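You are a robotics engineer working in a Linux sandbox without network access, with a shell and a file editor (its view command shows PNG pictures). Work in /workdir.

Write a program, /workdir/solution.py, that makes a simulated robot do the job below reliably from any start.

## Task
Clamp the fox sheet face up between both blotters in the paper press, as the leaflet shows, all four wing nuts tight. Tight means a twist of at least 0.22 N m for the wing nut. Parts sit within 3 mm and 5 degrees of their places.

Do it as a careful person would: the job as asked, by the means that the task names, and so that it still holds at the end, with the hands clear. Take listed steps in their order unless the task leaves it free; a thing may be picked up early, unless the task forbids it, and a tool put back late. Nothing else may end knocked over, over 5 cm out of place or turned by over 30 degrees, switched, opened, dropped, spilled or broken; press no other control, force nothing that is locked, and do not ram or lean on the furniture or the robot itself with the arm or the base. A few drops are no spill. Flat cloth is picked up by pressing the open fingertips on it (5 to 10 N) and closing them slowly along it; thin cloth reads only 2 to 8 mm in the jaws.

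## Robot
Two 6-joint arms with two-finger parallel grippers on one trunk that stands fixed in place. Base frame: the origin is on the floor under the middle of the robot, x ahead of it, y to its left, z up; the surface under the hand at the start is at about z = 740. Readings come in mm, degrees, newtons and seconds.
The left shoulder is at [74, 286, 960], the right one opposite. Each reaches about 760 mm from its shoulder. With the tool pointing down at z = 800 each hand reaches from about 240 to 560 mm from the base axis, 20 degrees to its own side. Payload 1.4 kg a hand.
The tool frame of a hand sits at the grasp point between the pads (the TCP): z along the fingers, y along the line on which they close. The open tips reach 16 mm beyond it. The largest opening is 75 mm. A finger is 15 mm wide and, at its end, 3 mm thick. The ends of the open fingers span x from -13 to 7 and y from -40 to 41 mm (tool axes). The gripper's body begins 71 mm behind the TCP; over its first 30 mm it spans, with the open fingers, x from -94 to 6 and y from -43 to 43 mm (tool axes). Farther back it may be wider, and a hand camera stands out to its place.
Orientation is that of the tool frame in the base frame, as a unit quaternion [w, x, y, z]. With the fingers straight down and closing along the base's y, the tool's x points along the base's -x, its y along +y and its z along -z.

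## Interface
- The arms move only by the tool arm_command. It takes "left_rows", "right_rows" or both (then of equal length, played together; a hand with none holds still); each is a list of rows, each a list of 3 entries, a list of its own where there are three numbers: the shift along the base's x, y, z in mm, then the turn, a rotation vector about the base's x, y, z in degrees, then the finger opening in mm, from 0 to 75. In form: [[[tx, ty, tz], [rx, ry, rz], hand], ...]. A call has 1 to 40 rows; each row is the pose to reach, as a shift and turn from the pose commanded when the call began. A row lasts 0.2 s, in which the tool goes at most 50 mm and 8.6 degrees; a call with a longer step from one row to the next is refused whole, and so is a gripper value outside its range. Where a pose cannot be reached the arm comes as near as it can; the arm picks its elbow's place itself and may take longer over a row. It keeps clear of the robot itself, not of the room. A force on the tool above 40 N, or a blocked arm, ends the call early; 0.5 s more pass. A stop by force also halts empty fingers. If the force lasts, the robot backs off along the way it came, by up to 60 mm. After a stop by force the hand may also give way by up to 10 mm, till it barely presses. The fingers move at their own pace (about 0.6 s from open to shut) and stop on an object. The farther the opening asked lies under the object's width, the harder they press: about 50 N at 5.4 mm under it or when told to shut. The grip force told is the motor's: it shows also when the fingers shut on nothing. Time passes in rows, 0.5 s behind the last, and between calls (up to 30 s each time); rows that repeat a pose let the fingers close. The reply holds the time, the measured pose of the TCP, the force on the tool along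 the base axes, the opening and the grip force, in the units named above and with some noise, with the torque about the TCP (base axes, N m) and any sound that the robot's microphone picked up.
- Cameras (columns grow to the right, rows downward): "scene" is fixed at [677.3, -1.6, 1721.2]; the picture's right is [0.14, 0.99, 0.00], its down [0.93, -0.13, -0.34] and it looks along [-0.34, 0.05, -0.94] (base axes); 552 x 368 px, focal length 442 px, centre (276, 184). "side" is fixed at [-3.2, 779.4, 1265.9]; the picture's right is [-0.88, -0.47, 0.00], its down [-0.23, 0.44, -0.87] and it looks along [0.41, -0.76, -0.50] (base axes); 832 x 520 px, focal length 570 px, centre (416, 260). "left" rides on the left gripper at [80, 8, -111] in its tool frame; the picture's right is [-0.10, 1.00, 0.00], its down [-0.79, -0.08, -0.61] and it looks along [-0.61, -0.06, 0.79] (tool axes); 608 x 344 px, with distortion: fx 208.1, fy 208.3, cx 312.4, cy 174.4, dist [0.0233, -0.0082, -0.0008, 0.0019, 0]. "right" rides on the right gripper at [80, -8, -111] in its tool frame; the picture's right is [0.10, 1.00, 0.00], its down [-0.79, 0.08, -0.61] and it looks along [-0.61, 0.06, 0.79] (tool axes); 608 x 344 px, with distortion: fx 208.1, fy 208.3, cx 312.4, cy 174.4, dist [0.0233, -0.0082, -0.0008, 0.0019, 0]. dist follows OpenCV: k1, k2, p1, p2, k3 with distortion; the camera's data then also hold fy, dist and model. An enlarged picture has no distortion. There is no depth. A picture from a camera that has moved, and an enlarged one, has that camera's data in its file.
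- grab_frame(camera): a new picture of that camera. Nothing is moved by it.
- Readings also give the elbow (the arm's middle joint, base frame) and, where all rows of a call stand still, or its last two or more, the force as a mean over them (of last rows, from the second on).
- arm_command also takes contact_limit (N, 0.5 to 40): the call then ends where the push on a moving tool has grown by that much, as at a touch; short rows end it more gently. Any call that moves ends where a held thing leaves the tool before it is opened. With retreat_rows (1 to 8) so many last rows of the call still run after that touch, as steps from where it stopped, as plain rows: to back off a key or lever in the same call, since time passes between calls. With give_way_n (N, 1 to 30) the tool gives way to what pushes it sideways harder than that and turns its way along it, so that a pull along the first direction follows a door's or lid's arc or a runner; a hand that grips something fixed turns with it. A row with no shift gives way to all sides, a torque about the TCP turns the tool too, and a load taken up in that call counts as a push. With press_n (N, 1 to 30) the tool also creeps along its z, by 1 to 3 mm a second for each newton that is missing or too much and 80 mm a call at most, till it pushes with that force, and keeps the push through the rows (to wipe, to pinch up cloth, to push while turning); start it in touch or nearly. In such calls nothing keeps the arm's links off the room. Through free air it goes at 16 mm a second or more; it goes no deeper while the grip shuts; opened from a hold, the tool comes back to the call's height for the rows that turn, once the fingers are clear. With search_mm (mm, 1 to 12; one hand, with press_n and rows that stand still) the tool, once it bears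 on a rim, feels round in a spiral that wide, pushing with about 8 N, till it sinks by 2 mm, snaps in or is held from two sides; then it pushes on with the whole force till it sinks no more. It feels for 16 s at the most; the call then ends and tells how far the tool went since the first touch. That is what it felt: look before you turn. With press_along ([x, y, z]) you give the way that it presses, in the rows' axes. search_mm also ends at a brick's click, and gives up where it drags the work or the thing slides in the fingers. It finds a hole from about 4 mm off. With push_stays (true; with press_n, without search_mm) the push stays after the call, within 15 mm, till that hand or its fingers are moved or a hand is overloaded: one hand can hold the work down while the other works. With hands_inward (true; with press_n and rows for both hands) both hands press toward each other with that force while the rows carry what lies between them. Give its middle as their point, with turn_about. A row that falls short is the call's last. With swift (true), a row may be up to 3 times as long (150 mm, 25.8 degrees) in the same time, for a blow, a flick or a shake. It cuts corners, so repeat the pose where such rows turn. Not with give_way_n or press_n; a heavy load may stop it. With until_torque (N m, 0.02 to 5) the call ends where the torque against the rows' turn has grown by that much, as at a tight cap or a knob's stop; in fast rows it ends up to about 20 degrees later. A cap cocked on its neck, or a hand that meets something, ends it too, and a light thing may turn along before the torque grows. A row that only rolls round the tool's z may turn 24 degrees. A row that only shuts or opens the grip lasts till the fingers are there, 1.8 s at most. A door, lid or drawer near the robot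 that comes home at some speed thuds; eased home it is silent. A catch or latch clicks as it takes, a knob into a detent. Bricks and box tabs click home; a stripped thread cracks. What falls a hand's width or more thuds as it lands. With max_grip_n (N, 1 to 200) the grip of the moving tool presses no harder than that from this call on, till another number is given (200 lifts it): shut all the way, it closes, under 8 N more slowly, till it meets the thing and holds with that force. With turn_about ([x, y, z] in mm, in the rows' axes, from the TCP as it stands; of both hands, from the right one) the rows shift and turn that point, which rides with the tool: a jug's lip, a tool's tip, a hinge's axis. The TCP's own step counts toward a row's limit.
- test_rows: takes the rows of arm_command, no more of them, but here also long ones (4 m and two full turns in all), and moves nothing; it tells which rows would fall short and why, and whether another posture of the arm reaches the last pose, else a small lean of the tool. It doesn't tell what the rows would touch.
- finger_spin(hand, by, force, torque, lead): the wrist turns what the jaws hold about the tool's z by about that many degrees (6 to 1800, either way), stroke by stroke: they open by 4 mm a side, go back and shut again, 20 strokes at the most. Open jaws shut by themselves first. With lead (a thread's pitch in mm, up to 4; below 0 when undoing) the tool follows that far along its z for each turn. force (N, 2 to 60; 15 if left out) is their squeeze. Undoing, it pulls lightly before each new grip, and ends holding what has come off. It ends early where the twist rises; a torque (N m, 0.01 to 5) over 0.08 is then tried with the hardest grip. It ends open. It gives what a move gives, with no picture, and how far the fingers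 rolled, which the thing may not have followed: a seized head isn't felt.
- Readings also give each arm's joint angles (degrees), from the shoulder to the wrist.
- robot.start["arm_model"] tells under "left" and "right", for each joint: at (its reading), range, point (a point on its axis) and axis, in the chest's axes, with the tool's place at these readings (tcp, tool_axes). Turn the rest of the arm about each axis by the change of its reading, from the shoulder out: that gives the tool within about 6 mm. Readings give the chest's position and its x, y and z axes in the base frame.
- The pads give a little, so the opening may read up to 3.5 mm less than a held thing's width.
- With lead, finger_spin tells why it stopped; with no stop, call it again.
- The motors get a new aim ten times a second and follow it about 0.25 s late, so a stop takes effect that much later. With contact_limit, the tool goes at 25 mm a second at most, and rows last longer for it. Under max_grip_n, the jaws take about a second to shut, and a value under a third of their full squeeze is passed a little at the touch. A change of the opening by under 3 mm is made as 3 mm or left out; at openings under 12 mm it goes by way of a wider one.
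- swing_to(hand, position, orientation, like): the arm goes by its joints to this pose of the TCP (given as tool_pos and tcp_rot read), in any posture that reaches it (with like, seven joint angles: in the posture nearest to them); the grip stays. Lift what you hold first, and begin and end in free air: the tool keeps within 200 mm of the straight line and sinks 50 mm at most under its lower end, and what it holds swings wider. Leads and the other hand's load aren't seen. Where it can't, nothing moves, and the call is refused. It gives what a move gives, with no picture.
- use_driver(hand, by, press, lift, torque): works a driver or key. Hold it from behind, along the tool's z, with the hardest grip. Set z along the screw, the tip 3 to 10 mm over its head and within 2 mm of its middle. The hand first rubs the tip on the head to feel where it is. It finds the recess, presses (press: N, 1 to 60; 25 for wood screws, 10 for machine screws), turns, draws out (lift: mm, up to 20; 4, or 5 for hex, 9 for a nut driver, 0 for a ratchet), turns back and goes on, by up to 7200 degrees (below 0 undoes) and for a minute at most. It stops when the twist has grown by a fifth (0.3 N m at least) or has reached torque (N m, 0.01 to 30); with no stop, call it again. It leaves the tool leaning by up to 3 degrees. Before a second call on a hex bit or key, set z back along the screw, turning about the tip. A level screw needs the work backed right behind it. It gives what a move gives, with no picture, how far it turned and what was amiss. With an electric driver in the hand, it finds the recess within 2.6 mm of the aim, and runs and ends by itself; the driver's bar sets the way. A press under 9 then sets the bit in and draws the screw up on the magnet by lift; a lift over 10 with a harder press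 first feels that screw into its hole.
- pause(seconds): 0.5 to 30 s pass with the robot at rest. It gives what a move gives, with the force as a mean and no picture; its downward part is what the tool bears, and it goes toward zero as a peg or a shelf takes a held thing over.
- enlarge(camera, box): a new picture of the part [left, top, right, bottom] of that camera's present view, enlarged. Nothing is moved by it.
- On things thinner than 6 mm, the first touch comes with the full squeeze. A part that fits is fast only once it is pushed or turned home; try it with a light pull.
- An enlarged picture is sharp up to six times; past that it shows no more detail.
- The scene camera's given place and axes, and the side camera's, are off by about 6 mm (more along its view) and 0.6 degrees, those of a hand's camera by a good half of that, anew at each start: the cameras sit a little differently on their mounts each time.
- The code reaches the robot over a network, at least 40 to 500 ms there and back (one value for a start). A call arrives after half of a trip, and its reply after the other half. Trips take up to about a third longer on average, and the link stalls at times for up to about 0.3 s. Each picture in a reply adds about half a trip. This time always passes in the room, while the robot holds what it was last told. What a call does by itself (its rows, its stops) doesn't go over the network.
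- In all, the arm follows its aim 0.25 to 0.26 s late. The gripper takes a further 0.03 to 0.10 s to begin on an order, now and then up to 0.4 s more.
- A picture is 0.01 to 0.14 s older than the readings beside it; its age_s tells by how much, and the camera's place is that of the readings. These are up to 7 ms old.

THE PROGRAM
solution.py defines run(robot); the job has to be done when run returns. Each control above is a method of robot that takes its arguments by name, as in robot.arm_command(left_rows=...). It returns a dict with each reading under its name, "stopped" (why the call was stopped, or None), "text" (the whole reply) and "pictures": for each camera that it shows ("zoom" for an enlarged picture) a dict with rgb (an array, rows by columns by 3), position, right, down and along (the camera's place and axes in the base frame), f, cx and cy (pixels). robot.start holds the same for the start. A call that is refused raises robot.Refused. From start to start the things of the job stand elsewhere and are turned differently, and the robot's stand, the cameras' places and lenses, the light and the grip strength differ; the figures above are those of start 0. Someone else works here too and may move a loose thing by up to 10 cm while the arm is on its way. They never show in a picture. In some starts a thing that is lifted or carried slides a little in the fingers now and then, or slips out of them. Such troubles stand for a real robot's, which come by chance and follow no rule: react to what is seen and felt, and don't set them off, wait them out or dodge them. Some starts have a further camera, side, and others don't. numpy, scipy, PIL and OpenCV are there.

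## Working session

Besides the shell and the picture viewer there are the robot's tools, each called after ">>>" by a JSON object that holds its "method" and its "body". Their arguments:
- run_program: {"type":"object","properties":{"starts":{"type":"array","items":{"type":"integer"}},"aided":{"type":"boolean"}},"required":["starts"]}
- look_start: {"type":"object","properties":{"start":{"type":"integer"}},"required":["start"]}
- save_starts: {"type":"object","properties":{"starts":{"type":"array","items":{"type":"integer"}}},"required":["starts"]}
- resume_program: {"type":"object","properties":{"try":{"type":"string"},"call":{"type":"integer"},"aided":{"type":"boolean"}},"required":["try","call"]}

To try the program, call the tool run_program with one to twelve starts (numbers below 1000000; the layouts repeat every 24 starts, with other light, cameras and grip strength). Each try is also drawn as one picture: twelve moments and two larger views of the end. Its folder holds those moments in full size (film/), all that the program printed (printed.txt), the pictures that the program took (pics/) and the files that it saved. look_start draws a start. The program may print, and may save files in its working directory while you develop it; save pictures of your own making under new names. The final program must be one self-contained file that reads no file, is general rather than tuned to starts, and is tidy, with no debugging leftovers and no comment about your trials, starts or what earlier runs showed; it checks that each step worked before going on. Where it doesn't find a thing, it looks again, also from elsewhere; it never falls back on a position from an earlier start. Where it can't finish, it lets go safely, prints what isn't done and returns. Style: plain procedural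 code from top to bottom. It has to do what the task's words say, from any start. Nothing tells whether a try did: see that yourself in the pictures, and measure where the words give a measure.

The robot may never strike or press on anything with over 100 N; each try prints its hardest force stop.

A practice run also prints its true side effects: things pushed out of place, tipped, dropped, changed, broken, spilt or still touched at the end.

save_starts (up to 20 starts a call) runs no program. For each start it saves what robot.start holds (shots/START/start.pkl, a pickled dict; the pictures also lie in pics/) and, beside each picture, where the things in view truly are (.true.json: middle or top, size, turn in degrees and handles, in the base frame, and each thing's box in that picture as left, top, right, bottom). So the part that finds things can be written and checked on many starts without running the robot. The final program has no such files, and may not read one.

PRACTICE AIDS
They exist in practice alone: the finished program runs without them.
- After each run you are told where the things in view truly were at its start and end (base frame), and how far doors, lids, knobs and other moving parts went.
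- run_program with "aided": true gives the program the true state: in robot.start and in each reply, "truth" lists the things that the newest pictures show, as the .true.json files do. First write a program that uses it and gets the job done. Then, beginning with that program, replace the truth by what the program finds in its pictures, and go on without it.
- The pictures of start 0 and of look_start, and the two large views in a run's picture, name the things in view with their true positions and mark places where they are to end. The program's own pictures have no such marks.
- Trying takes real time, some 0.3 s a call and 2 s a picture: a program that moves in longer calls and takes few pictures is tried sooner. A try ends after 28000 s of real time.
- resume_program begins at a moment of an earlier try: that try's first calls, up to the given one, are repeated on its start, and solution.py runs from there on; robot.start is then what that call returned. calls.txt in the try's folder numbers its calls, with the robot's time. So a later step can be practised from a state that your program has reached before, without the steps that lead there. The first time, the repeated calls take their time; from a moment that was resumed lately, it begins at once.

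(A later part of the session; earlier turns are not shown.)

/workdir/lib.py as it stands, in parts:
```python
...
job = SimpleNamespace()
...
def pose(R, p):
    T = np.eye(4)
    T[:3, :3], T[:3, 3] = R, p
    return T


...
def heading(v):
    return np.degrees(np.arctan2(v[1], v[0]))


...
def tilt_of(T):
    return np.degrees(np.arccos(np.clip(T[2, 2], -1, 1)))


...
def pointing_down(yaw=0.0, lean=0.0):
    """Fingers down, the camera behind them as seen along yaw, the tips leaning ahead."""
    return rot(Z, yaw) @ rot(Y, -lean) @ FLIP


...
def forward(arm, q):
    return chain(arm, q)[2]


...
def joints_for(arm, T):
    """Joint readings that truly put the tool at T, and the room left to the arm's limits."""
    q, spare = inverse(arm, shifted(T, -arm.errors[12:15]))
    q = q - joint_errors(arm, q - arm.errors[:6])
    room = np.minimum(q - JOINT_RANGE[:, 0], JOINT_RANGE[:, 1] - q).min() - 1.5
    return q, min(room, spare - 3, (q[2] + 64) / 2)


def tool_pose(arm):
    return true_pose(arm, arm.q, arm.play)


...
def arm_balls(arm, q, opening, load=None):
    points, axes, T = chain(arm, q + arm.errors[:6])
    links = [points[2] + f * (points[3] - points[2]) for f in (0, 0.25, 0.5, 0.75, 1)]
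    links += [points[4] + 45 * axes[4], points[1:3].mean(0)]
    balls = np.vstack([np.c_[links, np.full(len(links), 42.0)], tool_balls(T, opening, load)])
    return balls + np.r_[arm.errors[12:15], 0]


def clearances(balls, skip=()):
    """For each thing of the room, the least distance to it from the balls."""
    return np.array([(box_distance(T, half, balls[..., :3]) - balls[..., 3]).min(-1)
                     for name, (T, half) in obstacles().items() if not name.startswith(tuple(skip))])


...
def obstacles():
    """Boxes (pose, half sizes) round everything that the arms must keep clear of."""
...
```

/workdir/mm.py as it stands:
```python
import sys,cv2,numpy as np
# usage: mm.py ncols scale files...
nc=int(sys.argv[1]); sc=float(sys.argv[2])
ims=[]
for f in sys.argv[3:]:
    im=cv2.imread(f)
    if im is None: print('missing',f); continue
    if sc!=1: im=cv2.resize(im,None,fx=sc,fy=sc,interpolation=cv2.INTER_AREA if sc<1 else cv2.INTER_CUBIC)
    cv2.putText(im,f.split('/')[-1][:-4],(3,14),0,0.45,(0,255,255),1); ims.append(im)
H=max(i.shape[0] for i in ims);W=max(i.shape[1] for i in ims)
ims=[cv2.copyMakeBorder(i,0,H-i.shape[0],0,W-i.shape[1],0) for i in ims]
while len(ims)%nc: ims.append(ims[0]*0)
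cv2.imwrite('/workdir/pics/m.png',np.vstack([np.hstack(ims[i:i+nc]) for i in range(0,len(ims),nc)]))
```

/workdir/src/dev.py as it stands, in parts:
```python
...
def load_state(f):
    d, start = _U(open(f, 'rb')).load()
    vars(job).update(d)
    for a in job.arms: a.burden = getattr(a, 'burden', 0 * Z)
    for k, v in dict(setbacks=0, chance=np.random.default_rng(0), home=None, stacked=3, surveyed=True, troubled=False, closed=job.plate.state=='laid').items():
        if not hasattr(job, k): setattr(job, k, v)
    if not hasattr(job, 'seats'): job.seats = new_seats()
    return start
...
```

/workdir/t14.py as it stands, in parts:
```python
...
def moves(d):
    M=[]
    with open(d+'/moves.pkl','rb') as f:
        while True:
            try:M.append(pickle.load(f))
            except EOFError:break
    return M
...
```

View /workdir/pics/m.png

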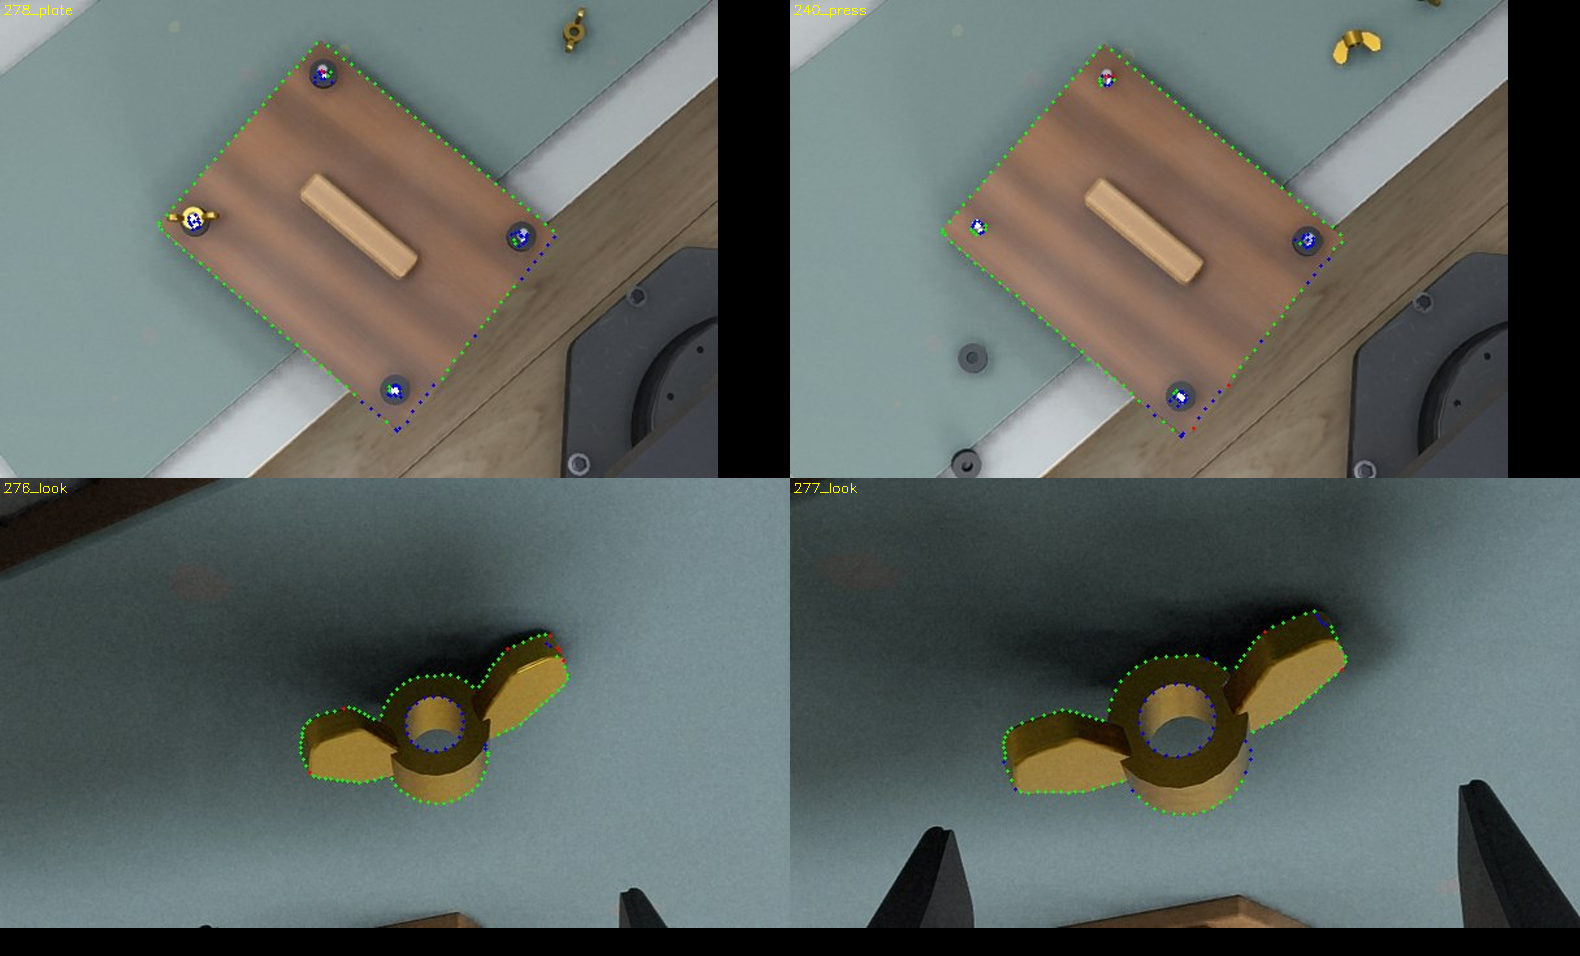

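```bash
cd /workdir && cat > t52.py <<'EOF'
from off import *
for f in ['runs/061_start106/state_trouble859.pkl','runs/061_start100/state_cal.pkl','runs/061_start96/state_cal.pkl']:
    load_state(f)
    print(f,[a.errors[:6].round(1) for a in job.arms],job.arms[0].root)
    for x,z,lean in ((370,960,-20),(340,940,-10),(330,930,-5),(350,920,0),(380,930,5)):
        print(x,z,lean,[round(joints_for(arm,pose(pointing_down(0,lean),[x,y,z]))[1]) for arm, y in ((job.arms[0], 430), (job.arms[0], 130), (job.arms[1], -130), (job.arms[1], -330))])
EOF
python3 t52.py; grep -n "PLATE\b" src/*.py | grep -v "^src/d_shapes\|dev.py" | cut -c1-170; sed -n 60,179p src/i_plate.py
```

```text
runs/061_start106/state_trouble859.pkl [array([ 0. , -0.7,  3.1, -9.8,  0.2, -1.3]), array([-0.3,  1.2,  0.1, -0.1,  1.2, -2.5])] [ 60.  299.9 960. ]
370 960 -20 [-26, -33, -17, -10]
340 940 -10 [-2, -5, 6, 9]
330 930 -5 [7, 5, 15, 17]
350 920 0 [13, 11, 20, 24]
380 930 5 [14, 11, 21, 25]
runs/061_start100/state_cal.pkl [array([-0. , -0.6, -0.1, -0.7,  0.4,  0. ]), array([-0.6,  0.1, -0.2, -0.2,  1.2, -4.2])] [ 60.1 300.  959.9]
370 960 -20 [-16, -19, -18, -11]
340 940 -10 [6, 4, 5, 8]
330 930 -5 [14, 13, 14, 16]
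350 920 0 [20, 18, 19, 23]
380 930 5 [21, 19, 20, 24]
runs/061_start96/state_cal.pkl [array([-0.7, -0.1, -0.6,  3.3,  1.4, -2.2]), array([-0.6,  0.2, -0.9, -1.4, -1.8,  1.5])] [ 60.  299.8 959.9]
370 960 -20 [-7, -10, -21, -15]
340 940 -10 [11, 10, 3, 6]
330 930 -5 [19, 18, 12, 14]
350 920 0 [25, 23, 18, 20]
380 930 5 [26, 24, 19, 22]
src/e_survey.py:120:    guesses = nudged(best_overlaps(view, PLATE, swivelled(guess, (0, -4, 4)), reach)[0])
src/e_survey.py:121:    level, level_fit = best_fit(view, PLATE, guesses, 5, [30, 30, 3, 0.3, 0.3, 5], 0.94)
src/e_survey.py:122:    tilted, tilted_fit = best_fit(view, PLATE, [level] + guesses, 5, [30, 30, 4, 3, 3, 5], max(0.85, level_fit - 0.02))
src/e_survey.py:176:    bodies = [apply(job.plate.T, PLATE.body[1]), apply(job.rack, block((70, 70), 0, 28))]
src/e_survey.py:179:    bodies += [] if on_plate else [apply(job.base, BASE.body[0]), apply(job.plate.T, PLATE.body[0])]
src/i_plate.py:54:    T, found = best_fit(view, PLATE, guesses, 4, [3, 3, 3, 3, 3, 1])
src/i_plate.py:65:    T, found = best_fit(view, PLATE, nudged(expected), reach, [10, 10, 0.02, 0.02, 0.02, 3], 0.88)
src/l_moving.py:11:    T, found = best_fit(view, PLATE, nudged(best_overlaps(view, PLATE, plates, reach)[0]), 5, [30, 30, 0.02, 0.02, 0.02, 5], 0.8)
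src/m_steps.py:238:    job.sheets, job.plate = [new_part(kind, None, "racked") for kind, _, _ in SLOTS], new_part(PLATE, None)

def see_held_plate(arm, reach):
    """Measures with the fixed camera where the plate hangs over the base."""
    expected = tool_pose(arm) @ arm.hold
    view = scene_view(apply(expected, corners(PRESS)), 25)
    T, found = best_fit(view, PLATE, nudged(expected), reach, [10, 10, 0.02, 0.02, 0.02, 3], 0.88)
    show("plate", view, between(expected, T), found)  # DEV
    if found < 0.45:
        raise Trouble("the plate is not in the hand as it was")
    carry(arm, inv(tool_pose(arm)) @ T)


def wiggle(arm, radius, sink):
    """Circles the commanded pose outward and back to the middle, turning to and fro and sinking."""
    commands, rows = [], int(4 * radius + 2)
    for i in range(1, rows + 1):
        size, phase = radius * np.sin(np.pi * i / rows), i * np.pi / max(3, 0.6 * radius)
        shift = [size * np.cos(phase), size * np.sin(phase), -sink * min(1, 2 * i / rows)]
        commands.append(twisted(arm.command, np.r_[shift, 0, 0, size / 4 * np.sin(0.63 * phase)]))
    return checked(send(arm, commands))


def height_over(arm, place):
    return (tool_pose(arm) @ arm.hold)[2, 3] - place[2, 3]


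def seat_plate(arm, place):
    """Lets the plate down the studs, which guide it, bearing ever less of its weight; tells whether it came home."""
    for share in (-0.6, -0.2, 0.4, 0.8, 0.4, 1.2):
        arm.burden, before = share * PLATE_WEIGHT * Z, height_over(arm, place)
        checked(rise(arm, -np.clip(before + 2, 3, 12), 3))
        wiggle(arm, 2, 2)
        log("seat", share, before, height_over(arm, place), arm.force)  # DEV
        if share > 0 and before - height_over(arm, place) < 0.7:
            see_plate_in_hand(arm)
            log("seated?", height_over(arm, place))  # DEV
            if height_over(arm, place) < 4.5:
                return True
    return False


def lift_off(arm):
    """Raises the plate clear of the studs in short steps, each from where they have guided it."""
    arm.burden = -PLATE_WEIGHT * Z
    for _ in range(9):
        if height_over(arm, job.base) > STUD_HEIGHT + 6:
            return
        checked(rise(arm, 12, 5))
    raise Trouble("the plate does not come off the studs")


def lower_plate(arm, place, farther, radius):
    """Aims the plate's holes that much beyond the studs and lets it down, circling; tells whether it went on."""
    tips = STUD_HEIGHT - stack_height(3)
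    above = shifted(place, farther * unit((place[:3, 3] - arm.root) * [1, 1, 0]) + (tips + 6) * Z)
    see_plate_in_hand(arm)
    for _ in range(4):
        settle(arm, above @ inv(arm.hold), 0.8, 4)
        see_held_plate(arm, 5)
        off = between(tool_pose(arm) @ arm.hold, above)
        log("hover", off, arm.sag)  # DEV
        if np.hypot(*off[:2]) < 0.9 and abs(off[5]) < 0.4:
            break
    rel("press plate")  # DEV
    checked(rise(arm, tips - 6 - height_over(arm, place), 3))
    log("lower", height_over(arm, place) - tips, between(place, tool_pose(arm) @ arm.hold), arm.force)  # DEV
    wiggle(arm, radius, 5)
    log("lower", height_over(arm, place) - tips, between(place, tool_pose(arm) @ arm.hold), arm.force)  # DEV
    if height_over(arm, place) < tips - 7 and seat_plate(arm, place):
        return True
    rel("press plate")  # DEV
    lift_off(arm)
    return False


def take_plate():
    arm, grip = plan_plate()
    log("PLAN", arm.name, grip[:3, 2])  # DEV
    take_handle(arm, grip)
    arm.burden = -PLATE_WEIGHT * Z
    lifted = shifted(tool_pose(arm), 70 * Z)
    checked(glide(arm, lifted, speed=10))
    settle(arm, lifted, 4)
    see_plate_in_hand(arm)


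def put_plate_back(arm):
    """Sets the held plate down where it was taken."""
    T = levelled(job.plate.T, job.plate.T[2, 3]) @ inv(arm.hold)
    if between(T, tool_pose(arm))[2] > 10:
        lift_off(arm)
        travel(arm, shifted(T, 50 * Z), speed=30)
    checked(glide(arm, T, speed=6))
    arm.burden, arm.sag = 0 * Z, np.zeros(6)
    bear_down(arm, T, 2)
    let_go(arm, HANDLE_OPENING)


def lay_plate():
    if job.closed:
        return
    take_plate()
    arm = holder_of(job.plate)
    place = max((plate_place() @ flat(0, 0, 0, yaw) for yaw in (0, 180)),
                key=lambda place: room_along(arm, [shifted(place, z * Z) @ inv(arm.hold) for z in (0, 60)]))
    travel(arm, shifted(place, 60 * Z) @ inv(arm.hold), speed=30)
    see_held_plate(arm, 12)
    checked(glide(arm, shifted(place, 40 * Z) @ inv(arm.hold), speed=8))
    tries = ((0, 3.5), (-2, 5), (-1, 8), (-3.5, 5), (1.5, 6), (-1, 9.5))
    if not any(lower_plate(arm, place, farther, radius) for farther, radius in tries):
        raise Trouble("the plate does not go on the studs")
    arm.burden, arm.sag = 0 * Z, np.zeros(6)
    checked(send(arm, [forward(arm, arm.q)]))
    let_go(arm, HANDLE_OPENING, "laid")
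    job.plate.T, job.closed = place, True
    checked(rise(arm, 45))
    park(arm)
    rel("blotter", "press plate"); snapshot("plate")  # DEV
```

```bash
cd /workdir && for s in 96 101 102 103 104 105 107; do echo "== $s"; grep -B5 TROUBLE runs/061_start$s/log.txt | grep -v "regain\|trim" | cut -c1-165; done; echo == 100;  grep -B4 -m1 TROUBLE runs/061_start100/log.txt | cut -c1-165;  echo == 106;  grep -B6 -m1 TROUBLE runs/061_start106/log.txt | cut -c1-165
```

```text
== 96
[1360 #792] 244_look [ 1.84 -2.04  0.56 -0.44 -0.39 -0.13] 0.92
[1360 #792] NUT left [388.78 -17.97 748.11] 0 3
[1372 #797] 245_look [-0.21 23.44  0.    0.    0.    0.  ] 0.00
[1372 #797] TROUBLE put_nuts Trouble('a part is not where it was seen')
== 101
[596 #376]   drag [-0.34 -2.13] want [-0.07  0.17 -0.54] got [ 0.01 -0.08  0.09 -0.01 -0.2 ] e [ 2.51  8.5  -5.01] slip [-0.05 -0.39] 8.00
[599 #378] 143_laid 0 [-1.18  1.51 -0.69] 0.98 92
[599 #378]   drag [-0.24 -2.02] want [-0.06  0.13 -0.51] got [ 0.08  0.02 -0.18  0.41 -0.51] e [ 3.66  8.07 -4.86] slip [-0.37 -0.62] 8.00
[599 #378] slid [-1.18  1.51 -0.69] 17.53 8.00
[618 #383] TROUBLE stack_sheets Trouble('a sheet could not be brought to its place')
--
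[1927 #1172] 392_hold [ 3.02 -0.12 17.78] 0.95 [ 2.58 -0.17 18.5 ] 0.93 0.33 0.95
[1927 #1172] 393_stud [0.46 0.24 0.02] 0.38
[1927 #1172] TROUBLE put_nuts Trouble('a stud is not where it was seen')
== 102
[1156 #647] bear -0.79 [-0.6  0.2  4.6]
[1156 #647] down [-0.46  0.14 -0.79  0.03 -0.2   0.  ] [-0.6  0.2  4.6]
[1158 #648] gap 14.80 16
[1164 #652]    >> arm_command stopped in row 5 (left hand): the held thing left the tool; the commanded pose is now the measured one
[1164 #652] TROUBLE put_nuts Slip('the arm was stopped: stopped in row 5 (left hand): the held thing left the tool; the commanded pose is now the measured one')
== 103
[1051 #663] 195_look [-2.1   3.15  0.85  1.29  1.01  0.42] 0.91
[1051 #663] NUT left [389.89   4.82 748.01] 0 1
[1063 #668] 196_look [17.14 -5.86  0.    0.    0.    0.  ] 0.00
[1063 #668] TROUBLE put_nuts Trouble('a part is not where it was seen')
== 104
[584 #459] 178_seated [ 1.52  0.47  0.01 -0.   -0.    0.  ] 0.80
[584 #459] snapshot washers
[584 #459] NUT left [431.09 -85.39 747.84] 0 0
[588 #462] 179_look [  3.25  16.82  11.07 -83.66 -96.24  45.75] 0.14
[588 #462] TROUBLE put_nuts Trouble('a part is not where it was seen')
== 105
[2069 #963] TIGHTEN 0 0.91 True -0.67
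[2071 #964] snapshot tight
[2071 #964] SLIDE left [ 0.34  0.   -0.94] [113.83 -83.92   0.     0.     0.     3.42]
[2075 #967] 280_plate [ 8.25 -1.87 -1.28  0.06  0.01 -4.28] 0.29
[2075 #967] TROUBLE return_press Trouble('the plate is not where it was seen')
== 107
[480 #410] bear -1.02 [-2.3 -0.6  8.7]
[480 #410] down [-0.38  0.64 -1.02  0.04  0.11  0.38] [-2.3 -0.6  8.7]
[481 #411] gap 20.20 22
[486 #415]    >> arm_command stopped in row 7 (left hand): the held thing left the tool; the commanded pose is now the measured one
[486 #415] TROUBLE put_washers Slip('the arm was stopped: stopped in row 7 (left hand): the held thing left the tool; the commanded pose is now the measured one')
--
[554 #493] TOW left 1 [-80. 120.   0.] [-90.94 107.34   0.     0.     0.    -7.77] 12.00
[564 #496] 190_stud [-0.29 -0.84  0.01] 0.74
[567 #498] hub [-0.81 -0.26 -2.13] 6.80
[569 #499]    >> arm_command stops so far: 1, the hardest at 47 N | stopped in row 7 (left hand): the force on the tool passed its limit at 47 N (the readings are fr
[569 #499] TROUBLE put_washers Trouble('the arm was stopped: stopped in row 7 (left hand): the force on the tool passed its limit at 47 N (the readings are from afte
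--
[1241 #882] 283_look [-0.04 -0.29  0.66  0.14  0.15  0.38] 0.76
[1244 #883]    >> arm_command stops so far: 1, the hardest at 47 N
[1244 #883] down [ 2.43  0.43  0.79  0.18 -1.17  0.18] [-3.8 -1.5 10.6]
[1245 #884]    >> arm_command stops so far: 1, the hardest at 47 N
[1245 #884] gap 0.00 39.50
[1245 #884] TROUBLE put_nuts Trouble('the fingers did not close on the part as they should')
== 100
[244 #181] rough [ 1.1  -0.28 -2.  ]
[244 #181] 066_laid 0 [ 0.8   0.17 -2.27] 0.99 120
[246 #182] regain right False [ 0.02  0.87 -1.5   0.32  0.07 -0.05]
[251 #184] 067_sheet [  4.57 -10.01  -0.04   0.31   0.23   1.17] 0.22
[251 #184] TROUBLE stack_sheets Trouble('a sheet is not where it was seen')
== 106
[606 #442] lower -1.10 [-1.28  1.3  28.8   0.08 -0.56  0.24] [-0.4 -0.5  0. ]
[613 #443] lower -13.99 [-1.94 -0.33 15.91 -0.21 -0.36 -0.13] [ 1.  -0.5 -3.3]
[618 #445] seat -0.60 15.91 4.59 [ 2.   0.3 -2.6]
[623 #447] seat -0.20 4.59 3.16 [-1.7  0.1  3.6]
[628 #449] seat 0.40 3.16 7.15 [-3.7  0.4  6.9]
[628 #450] 148_inhand [-2.07  0.64 -2.38 -0.25  3.68  0.3 ] 0.35
[628 #450] TROUBLE lay_plate Trouble('the plate is not in the hand as it was')
```

```bash
cd /workdir && python3 mm.py 2 1.1 runs/061_start106/dbg/148_inhand.jpg runs/061_start101/dbg/393_stud.jpg runs/061_start105/dbg/280_plate.jpg runs/061_start107/dbg/190_stud.jpg; sed -n '/^\[554 /,/^\[680 /p' runs/061_start107/log.txt | grep -v "_plate\|_small\|census\|stops so far: 1, the hardest at 47 N$" | cut -c1-200 | head -30; grep -n "drag\|slid\|_laid\|rough\|TROUBLE\|SHEET\|snapshot" runs/061_start101/log.txt | sed -n 1,400p | awk -F: '$1>0' | grep -n "" | sed -n '/laid1\|laid0/,/TROUBLE/p' | tail -42 | cut -c1-170
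```

```text
[554 #486] 184_seated [ 1.92  3.01  0.   -0.   -0.   -0.  ] 0.15
[554 #493] TOW left 1 [-80. 120.   0.] [-90.94 107.34   0.     0.     0.    -7.77] 12.00
[560 #494] regain left False [-0.07 -1.11 -1.4  -0.23  0.05  0.05]
[564 #496] 190_stud [-0.29 -0.84  0.01] 0.74
[567 #498] hub [-0.81 -0.26 -2.13] 6.80
[569 #499]    >> arm_command stops so far: 1, the hardest at 47 N | stopped in row 7 (left hand): the force on the tool passed its limit at 47 N (the readings are from after the stop); the commanded p
[569 #499] TROUBLE put_washers Trouble('the arm was stopped: stopped in row 7 (left hand): the force on the tool passed its limit at 47 N (the readings are from after the stop); the commanded pose is 
[569 #499] snapshot trouble499
[571 #501] regain left True [-1.1   1.21 -0.56  0.11  0.15  0.03]
[578 #508] regain left False [-1.1   1.08 -1.09  0.15  0.15 -0.  ]
[582 #515] 196_seated [0.18 1.26 0.   0.   0.   0.  ] 0.07
[582 #529] 208_seated [ 3.64  1.75  0.    0.   -0.    0.  ] 0.15
[582 #536] TOW left 1 [-100.   90.    0.] [-102.38   86.98    0.      0.      0.     -1.78] 12.00
[594 #537] regain left False [-0.31 -0.97 -0.76 -0.2   0.05  0.01]
[599 #539] 214_stud [-2.46 -0.8   0.14] 0.79
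[601 #541] hub [-0.27 -0.48 -0.55] 6.80
[604 #542] haul 8.29 [-1.49  1.34] [ 15.89 -14.8    0.77  -2.84  -3.56  -0.64] [ 4.9 -4.  -2.6]
[606 #543] haul 25.79 [-2.92  2.67] [ 8.69 -9.02  1.13 -1.85 -2.19 -0.36] [ 5.  -4.8  1.2]
[607 #544] haul 51.12 [-3.7   3.48] [ 2.85 -3.8   0.64 -0.93 -0.98 -0.57] [ 4.9 -5.1  0.4]
[609 #545] haul 72.76 [-3.96  3.82] [ 5.73 -6.11  0.03 -1.12 -1.26 -0.55] [ 5.9 -5.6 -0.5]
[611 #546] haul 98.45 [-4.47  4.37] [ 2.83 -3.28  0.34 -0.66 -0.63 -0.46] [ 6.  -5.8 -0.3]
[612 #547] haul 112.34 [-4.73  4.67] [ 0.38 -1.21  0.18 -0.25 -0.21 -0.27] [ 4.9 -6.   0.5]
[614 #548] haul 135.06 [-4.76  4.78] [-5.72  5.21 -2.07  0.96  1.1  -0.43] [ 3.8 -4.1 -1.2]
[620 #552] regain left False [-1.15  0.94 -0.96  0.1   0.11 -0.01]
[624 #554] 215_press [ 1.52  0.35 -0.    0.    0.    1.74] 0.74
[624 #554] WASHER right [ 383.71 -292.65  751.97] 0 22 3 59.61
[625 #555] regain right False [-0.9   0.25 -0.7   0.2   0.2  -0.12]
[629 #557] 216_look [-2.   -1.55  0.21 -0.27  0.51  0.32] 0.99
[633 #563] 217_look [-0.14  0.35  0.35 -0.16 -0.32  4.28] 0.95
[635 #564] down [-1.96  0.46  0.88 -0.07  0.17 -0.4 ] [-1.4 -0.7  4.9]
359:491:[872 #591] slid [ 0.3  -1.5  -1.02] 2.70 2.94
360:494:[887 #598] 233_laid 1 [ 0.6  -1.2  -1.11] 0.99 120
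361:495:[887 #598] slide with right [  0. -34.] 0.32 [ 0.59  0.53 -0.62] [ 33.16  65.7  -21.4  -94.34  10.36 -77.8 ] [ 0.6  -1.2  -1.11]
362:498:[905 #605] 234_laid 1 [ 0.45 -1.35 -1.02] 0.98 109
363:499:[907 #607] 235_laid 1 [ 0.3  -1.2  -1.11] 0.98 109
364:500:[907 #607]   drag [0.59 1.29] want [ 0.17 -0.49  0.47] got [ 0.03  0.01 -0.   -0.    0.08] e [1.47 0.79 0.33] slip [-0.    0.01] 1.50
365:501:[908 #609] 236_laid 1 [ 0.3  -1.2  -1.11] 0.98 109
366:502:[908 #609]   drag [0.6  1.08] want [ 0.18 -0.54  0.45] got [ 0.04  0.01 -0.01 -0.01  0.  ] e [1.57 0.75 0.62] slip [0.   0.01] 1.50
367:503:[910 #611] 237_laid 1 [ 0.15 -0.9  -1.11] 0.98 108
368:504:[910 #611]   drag [0.6  1.08] want [ 0.19 -0.54  0.45] got [-0.15  0.06  0.2  -0.5   0.3 ] e [1.63 1.24 0.6 ] slip [-0.03  0.59] 1.50
369:505:[911 #613] 238_laid 1 [ 0.15 -0.9  -1.11] 0.98 108
370:506:[911 #613]   drag [0.51 0.76] want [ 0.1  -0.29  0.21] got [ 0.08  0.01 -0.02 -0.01  0.01] e [1.67 1.01 0.74] slip [0.1  0.02] 1.50
371:507:[912 #615] 239_laid 1 [ 0.15 -0.35 -1.11] 0.98 108
372:508:[912 #615]   drag [0.51 0.76] want [ 0.2  -0.6   0.44] got [-0.08  0.12  0.02 -0.39  0.48] e [1.72 1.08 0.62] slip [0.01 1.02] 1.50
373:509:[912 #615] slid [ 0.15 -0.35 -1.11] 1.66 1.50
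374:512:[926 #622] 241_laid 1 [ 0.15 -0.35 -1.11] 0.98 120
375:513:[926 #624] 242_laid 0 [-0.23  0.73 -0.69] 0.99 120
376:527:[972 #651] snapshot laid2
377:529:[972 #653] rough [-0.61 10.28  2.  ]
378:530:[972 #653] 250_laid 2 [-1.76 11.73  0.98] 0.76 120
379:531:[972 #653] slide with right [  0. -34.] 0.93 [ 0.58  0.54 -0.62] [ 34.14  67.22 -25.17 -92.13  10.29 -77.86] [-1.76 11.73  0.98]
380:534:[991 #660] 251_laid 2 [-1.91 11.73  0.98] 0.83 92
381:535:[993 #662] 252_laid 2 [-1.91 11.58  0.98] 0.82 93
382:536:[993 #662]   drag [-6.71 -9.81] want [-0.65  1.95 -1.45] got [ 0.09 -0.6  -0.02  1.69 -1.1 ] e [-0.21  2.88 -1.07] slip [-2.27 -2.98] 2.10
383:537:[996 #664] 253_laid 2 [-1.76 10.03  0.98] 0.82 93
384:538:[996 #664]   drag [-6.57 -9.73] want [-0.61  1.82 -1.44] got [-0.01 -0.4   0.07  1.28 -0.91] e [-0.1   3.72 -1.6 ] slip [-1.55 -1.3 ] 2.94
385:539:[998 #666] 254_laid 2 [-1.91  6.33  0.71] 0.82 95
386:540:[998 #666]   drag [-5.57 -8.53] want [-0.57  1.71 -1.44] got [ 0.11 -0.59  0.16  1.55 -1.36] e [ 0.42  4.09 -1.66] slip [-0.36 -1.39] 4.12
387:541:[1001 #668] 255_laid 2 [-2.06  4.18  0.62] 0.88 95
388:542:[1001 #668]   drag [-2.9  -5.94] want [-0.48  1.39 -1.5 ] got [ 0.14 -0.23  0.05  0.86 -1.34] e [ 0.76  5.54 -2.03] slip [-0.12 -2.19] 5.76
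389:543:[1004 #670] 256_laid 2 [-2.21  3.18  0.62] 0.86 96
390:544:[1004 #670]   drag [-1.32 -4.47] want [-0.27  0.74 -1.16] got [ 0.15 -0.23  0.05  0.67 -0.89] e [ 1.64  6.6  -2.56] slip [-0.57 -0.36] 5.76
391:545:[1006 #672] 257_laid 2 [-2.21  3.03  0.62] 0.87 96
392:546:[1006 #672]   drag [-0.53 -3.84] want [-0.16  0.39 -0.98] got [-0.04 -0.03  0.05  0.02 -0.01] e [ 1.53  6.9  -3.37] slip [-0.13  0.1 ] 5.76
393:547:[1007 #674] 258_laid 2 [-0.41  0.88 -0.4 ] 0.96 95
394:548:[1007 #674]   drag [-0.42 -3.73] want [-0.15  0.35 -0.95] got [ 0.07 -0.26  0.29  0.1  -0.87] e [ 1.69  6.78 -3.06] slip [-0.08  0.07] 5.76
395:549:[1010 #676] 259_laid 2 [-0.56  0.03 -0.4 ] 0.98 95
396:550:[1010 #676]   drag [-0.29 -0.93] want [-0.05  0.15 -0.24] got [ 0.02  0.02 -0.22  0.48 -0.23] e [ 2.59  6.23 -3.03] slip [0.17 0.02] 5.76
397:551:[1010 #676] slid [-0.56  0.03 -0.4 ] 9.42 5.76
398:554:[1026 #683] rough [-0.38  0.28 -0.  ]
399:555:[1026 #683] 261_laid 2 [ 0.62  0.43 -0.36] 0.98 120
400:556:[1026 #683] snapshot sheets
```

View /workdir/pics/m.png

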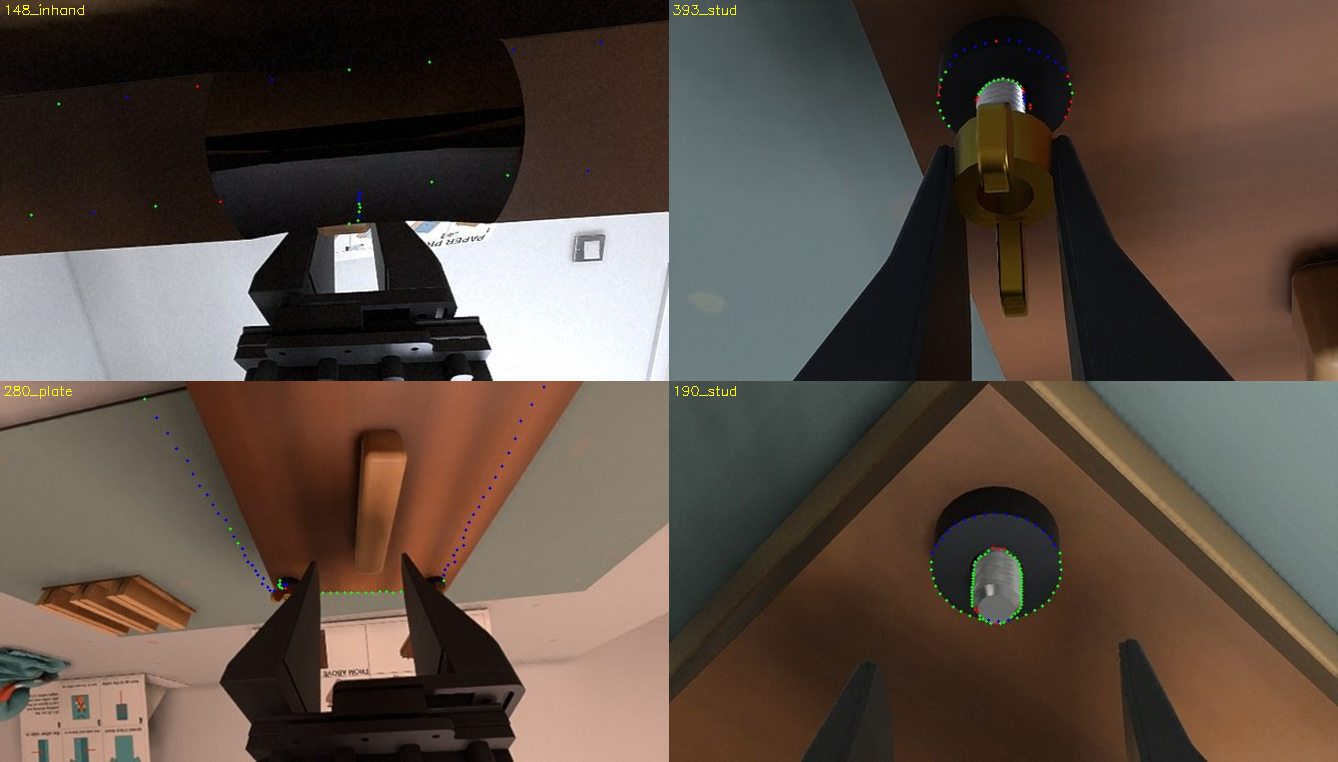

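```bash
cd /workdir && cat > t53.py <<'EOF'
from off import *
run='runs/061_start107'
load_state(run+'/state_trouble499.pkl')
arm=job.arms[0]
print('q',arm.q,'pose',tool_pose(arm)[:3,3],heading(-tool_pose(arm)[:3,0]),tilt_of(tool_pose(arm)),arm.force,arm.torque,arm.gap)
f=open(run+'/moves.pkl','rb');M=[]
while True:
    try:M.append(pickle.load(f))
    except EOFError:break
k=min(range(len(M)),key=lambda i:np.abs(M[i][2]-arm.q).max() if M[i][0]=='left' else 99)
for m in M[k-3:k+2]:
    print('cmd',m[1][0],'->',m[1][-1],len(m[1]),'\n  q',m[2],forward(arm,m[2])[:3,3],m[4],m[5],m[6])
print(M[k][1])
b=arm_balls(arm,arm.q,arm.opening)
print({n:round(float(c)) for n,c in zip(obstacles(),clearances(b)) if c<40})
print(job.base[:3,3],heading(job.base[:3,0]))
EOF
python3 t53.py; grep -n " 499\b\|^499" runs/061_start107/calls.txt | head -3 | cut -c1-400; grep "stopped in row 7 (left hand): the force" runs/061_start107/log.txt | head -1; grep -h "force on the tool passed" runs/0[4-6]*/log.txt | grep TROUBLE | cut -c1-150
```

```text
q [-38.17  28.19  17.53 -59.67   0.87  -3.59] pose [342.46  70.67 815.05] -39.577028158165106 167.40799144343296 [-0.8  1.9  0.4] [-0.08 -0.04 -0.09] 6.8
cmd [ 84.57  -4.27   4.4  -20.54  -0.13   0.13] -> [-38.72  28.75  11.9  -52.72   1.85  -3.22] 19 
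  q [-38.55  28.51  11.02 -51.79   1.58  -2.79] [362.43  67.81 838.4 ] [ 0.6  0.5 -0.7] [-0.01  0.01  0.01] 36.2
cmd [-38.72  28.75  11.9  -52.72   1.85  -3.22] -> [-38.66  31.11  13.92 -57.04   1.54  -2.76] 5 
  q [-38.71  30.24  14.02 -57.2    1.6   -2.7 ] [361.8   66.91 816.23] [-0.1 -0.1  0.1] [0.02 0.06 0.  ] 36.2
cmd [-38.66  31.11  13.92 -57.04   1.54  -2.76] -> [-38.66  31.11  13.92 -57.04   1.54  -2.76] 2 
  q [-38.67  30.52  14.   -57.11   1.41  -2.7 ] [360.88  67.29 814.52] [-0.55  0.73  0.79] [-0.07 -0.01 -0.07] 6.8
cmd [-38.66  31.11  13.92 -57.04   1.54  -2.76] -> [-36.45  24.97  23.21 -57.72   1.53  -4.69] 10 
  q [-38.17  28.19  17.53 -59.67   0.87  -3.59] [357.35  73.12 815.48] [-0.8  1.9  0.4] [-0.08 -0.04 -0.09] 6.8
cmd [-38.2   28.29  17.22 -59.58   0.89  -3.58] -> [-38.14  28.3   17.19 -59.52   0.87  -3.57] 2 
  q [-38.14  28.19  17.51 -59.59   0.88  -3.6 ] [357.42  73.41 815.59] [ 0.4  0.5 -0.6] [ 0.06  0.   -0.07] 6.8
[[-38.66  31.11  13.92 -57.04   1.54  -2.76]
 [-38.52  30.81  14.31 -56.84   1.56  -2.86]
 [-38.25  30.21  15.1  -56.44   1.62  -3.06]
 [-37.99  29.61  15.89 -56.04   1.67  -3.26]
 [-37.72  29.01  16.67 -55.65   1.72  -3.46]
 [-37.45  28.17  17.99 -55.92   1.7   -3.71]
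 [-37.17  27.25  19.51 -56.45   1.65  -3.98]
 [-36.89  26.34  21.   -56.97   1.6   -4.26]
 [-36.6   25.42  22.48 -57.47   1.55  -4.55]
 [-36.45  24.97  23.21 -57.72   1.53  -4.69]]
{'base': 28, 'stud1': -5, 'plate': 11, 'part139734191680160': 34, 'part139734629800336': 32, 'part139734187590416': 3}
[446.52  -6.58 770.5 ] 0.4802052738454372
425:425 499.7 s arm_command
426:426 499.7 s enlarge
499:499 568.6 s arm_command
[569 #499]    >> arm_command stops so far: 1, the hardest at 47 N | stopped in row 7 (left hand): the force on the tool passed its limit at 47 N (the readings are from after the stop); the commanded pose is now the measured one
[1348 #939] TROUBLE lay_plate Trouble('the arm was stopped: stopped in row 6 (left hand): the force on the tool passed its limit at 43 N (the readings
[1604 #1147] TROUBLE put_washers Trouble('the arm was stopped: stopped in row 16 (left hand): the force on the tool passed its limit at 50 N (the read
[569 #499] TROUBLE put_washers Trouble('the arm was stopped: stopped in row 7 (left hand): the force on the tool passed its limit at 47 N (the reading
```

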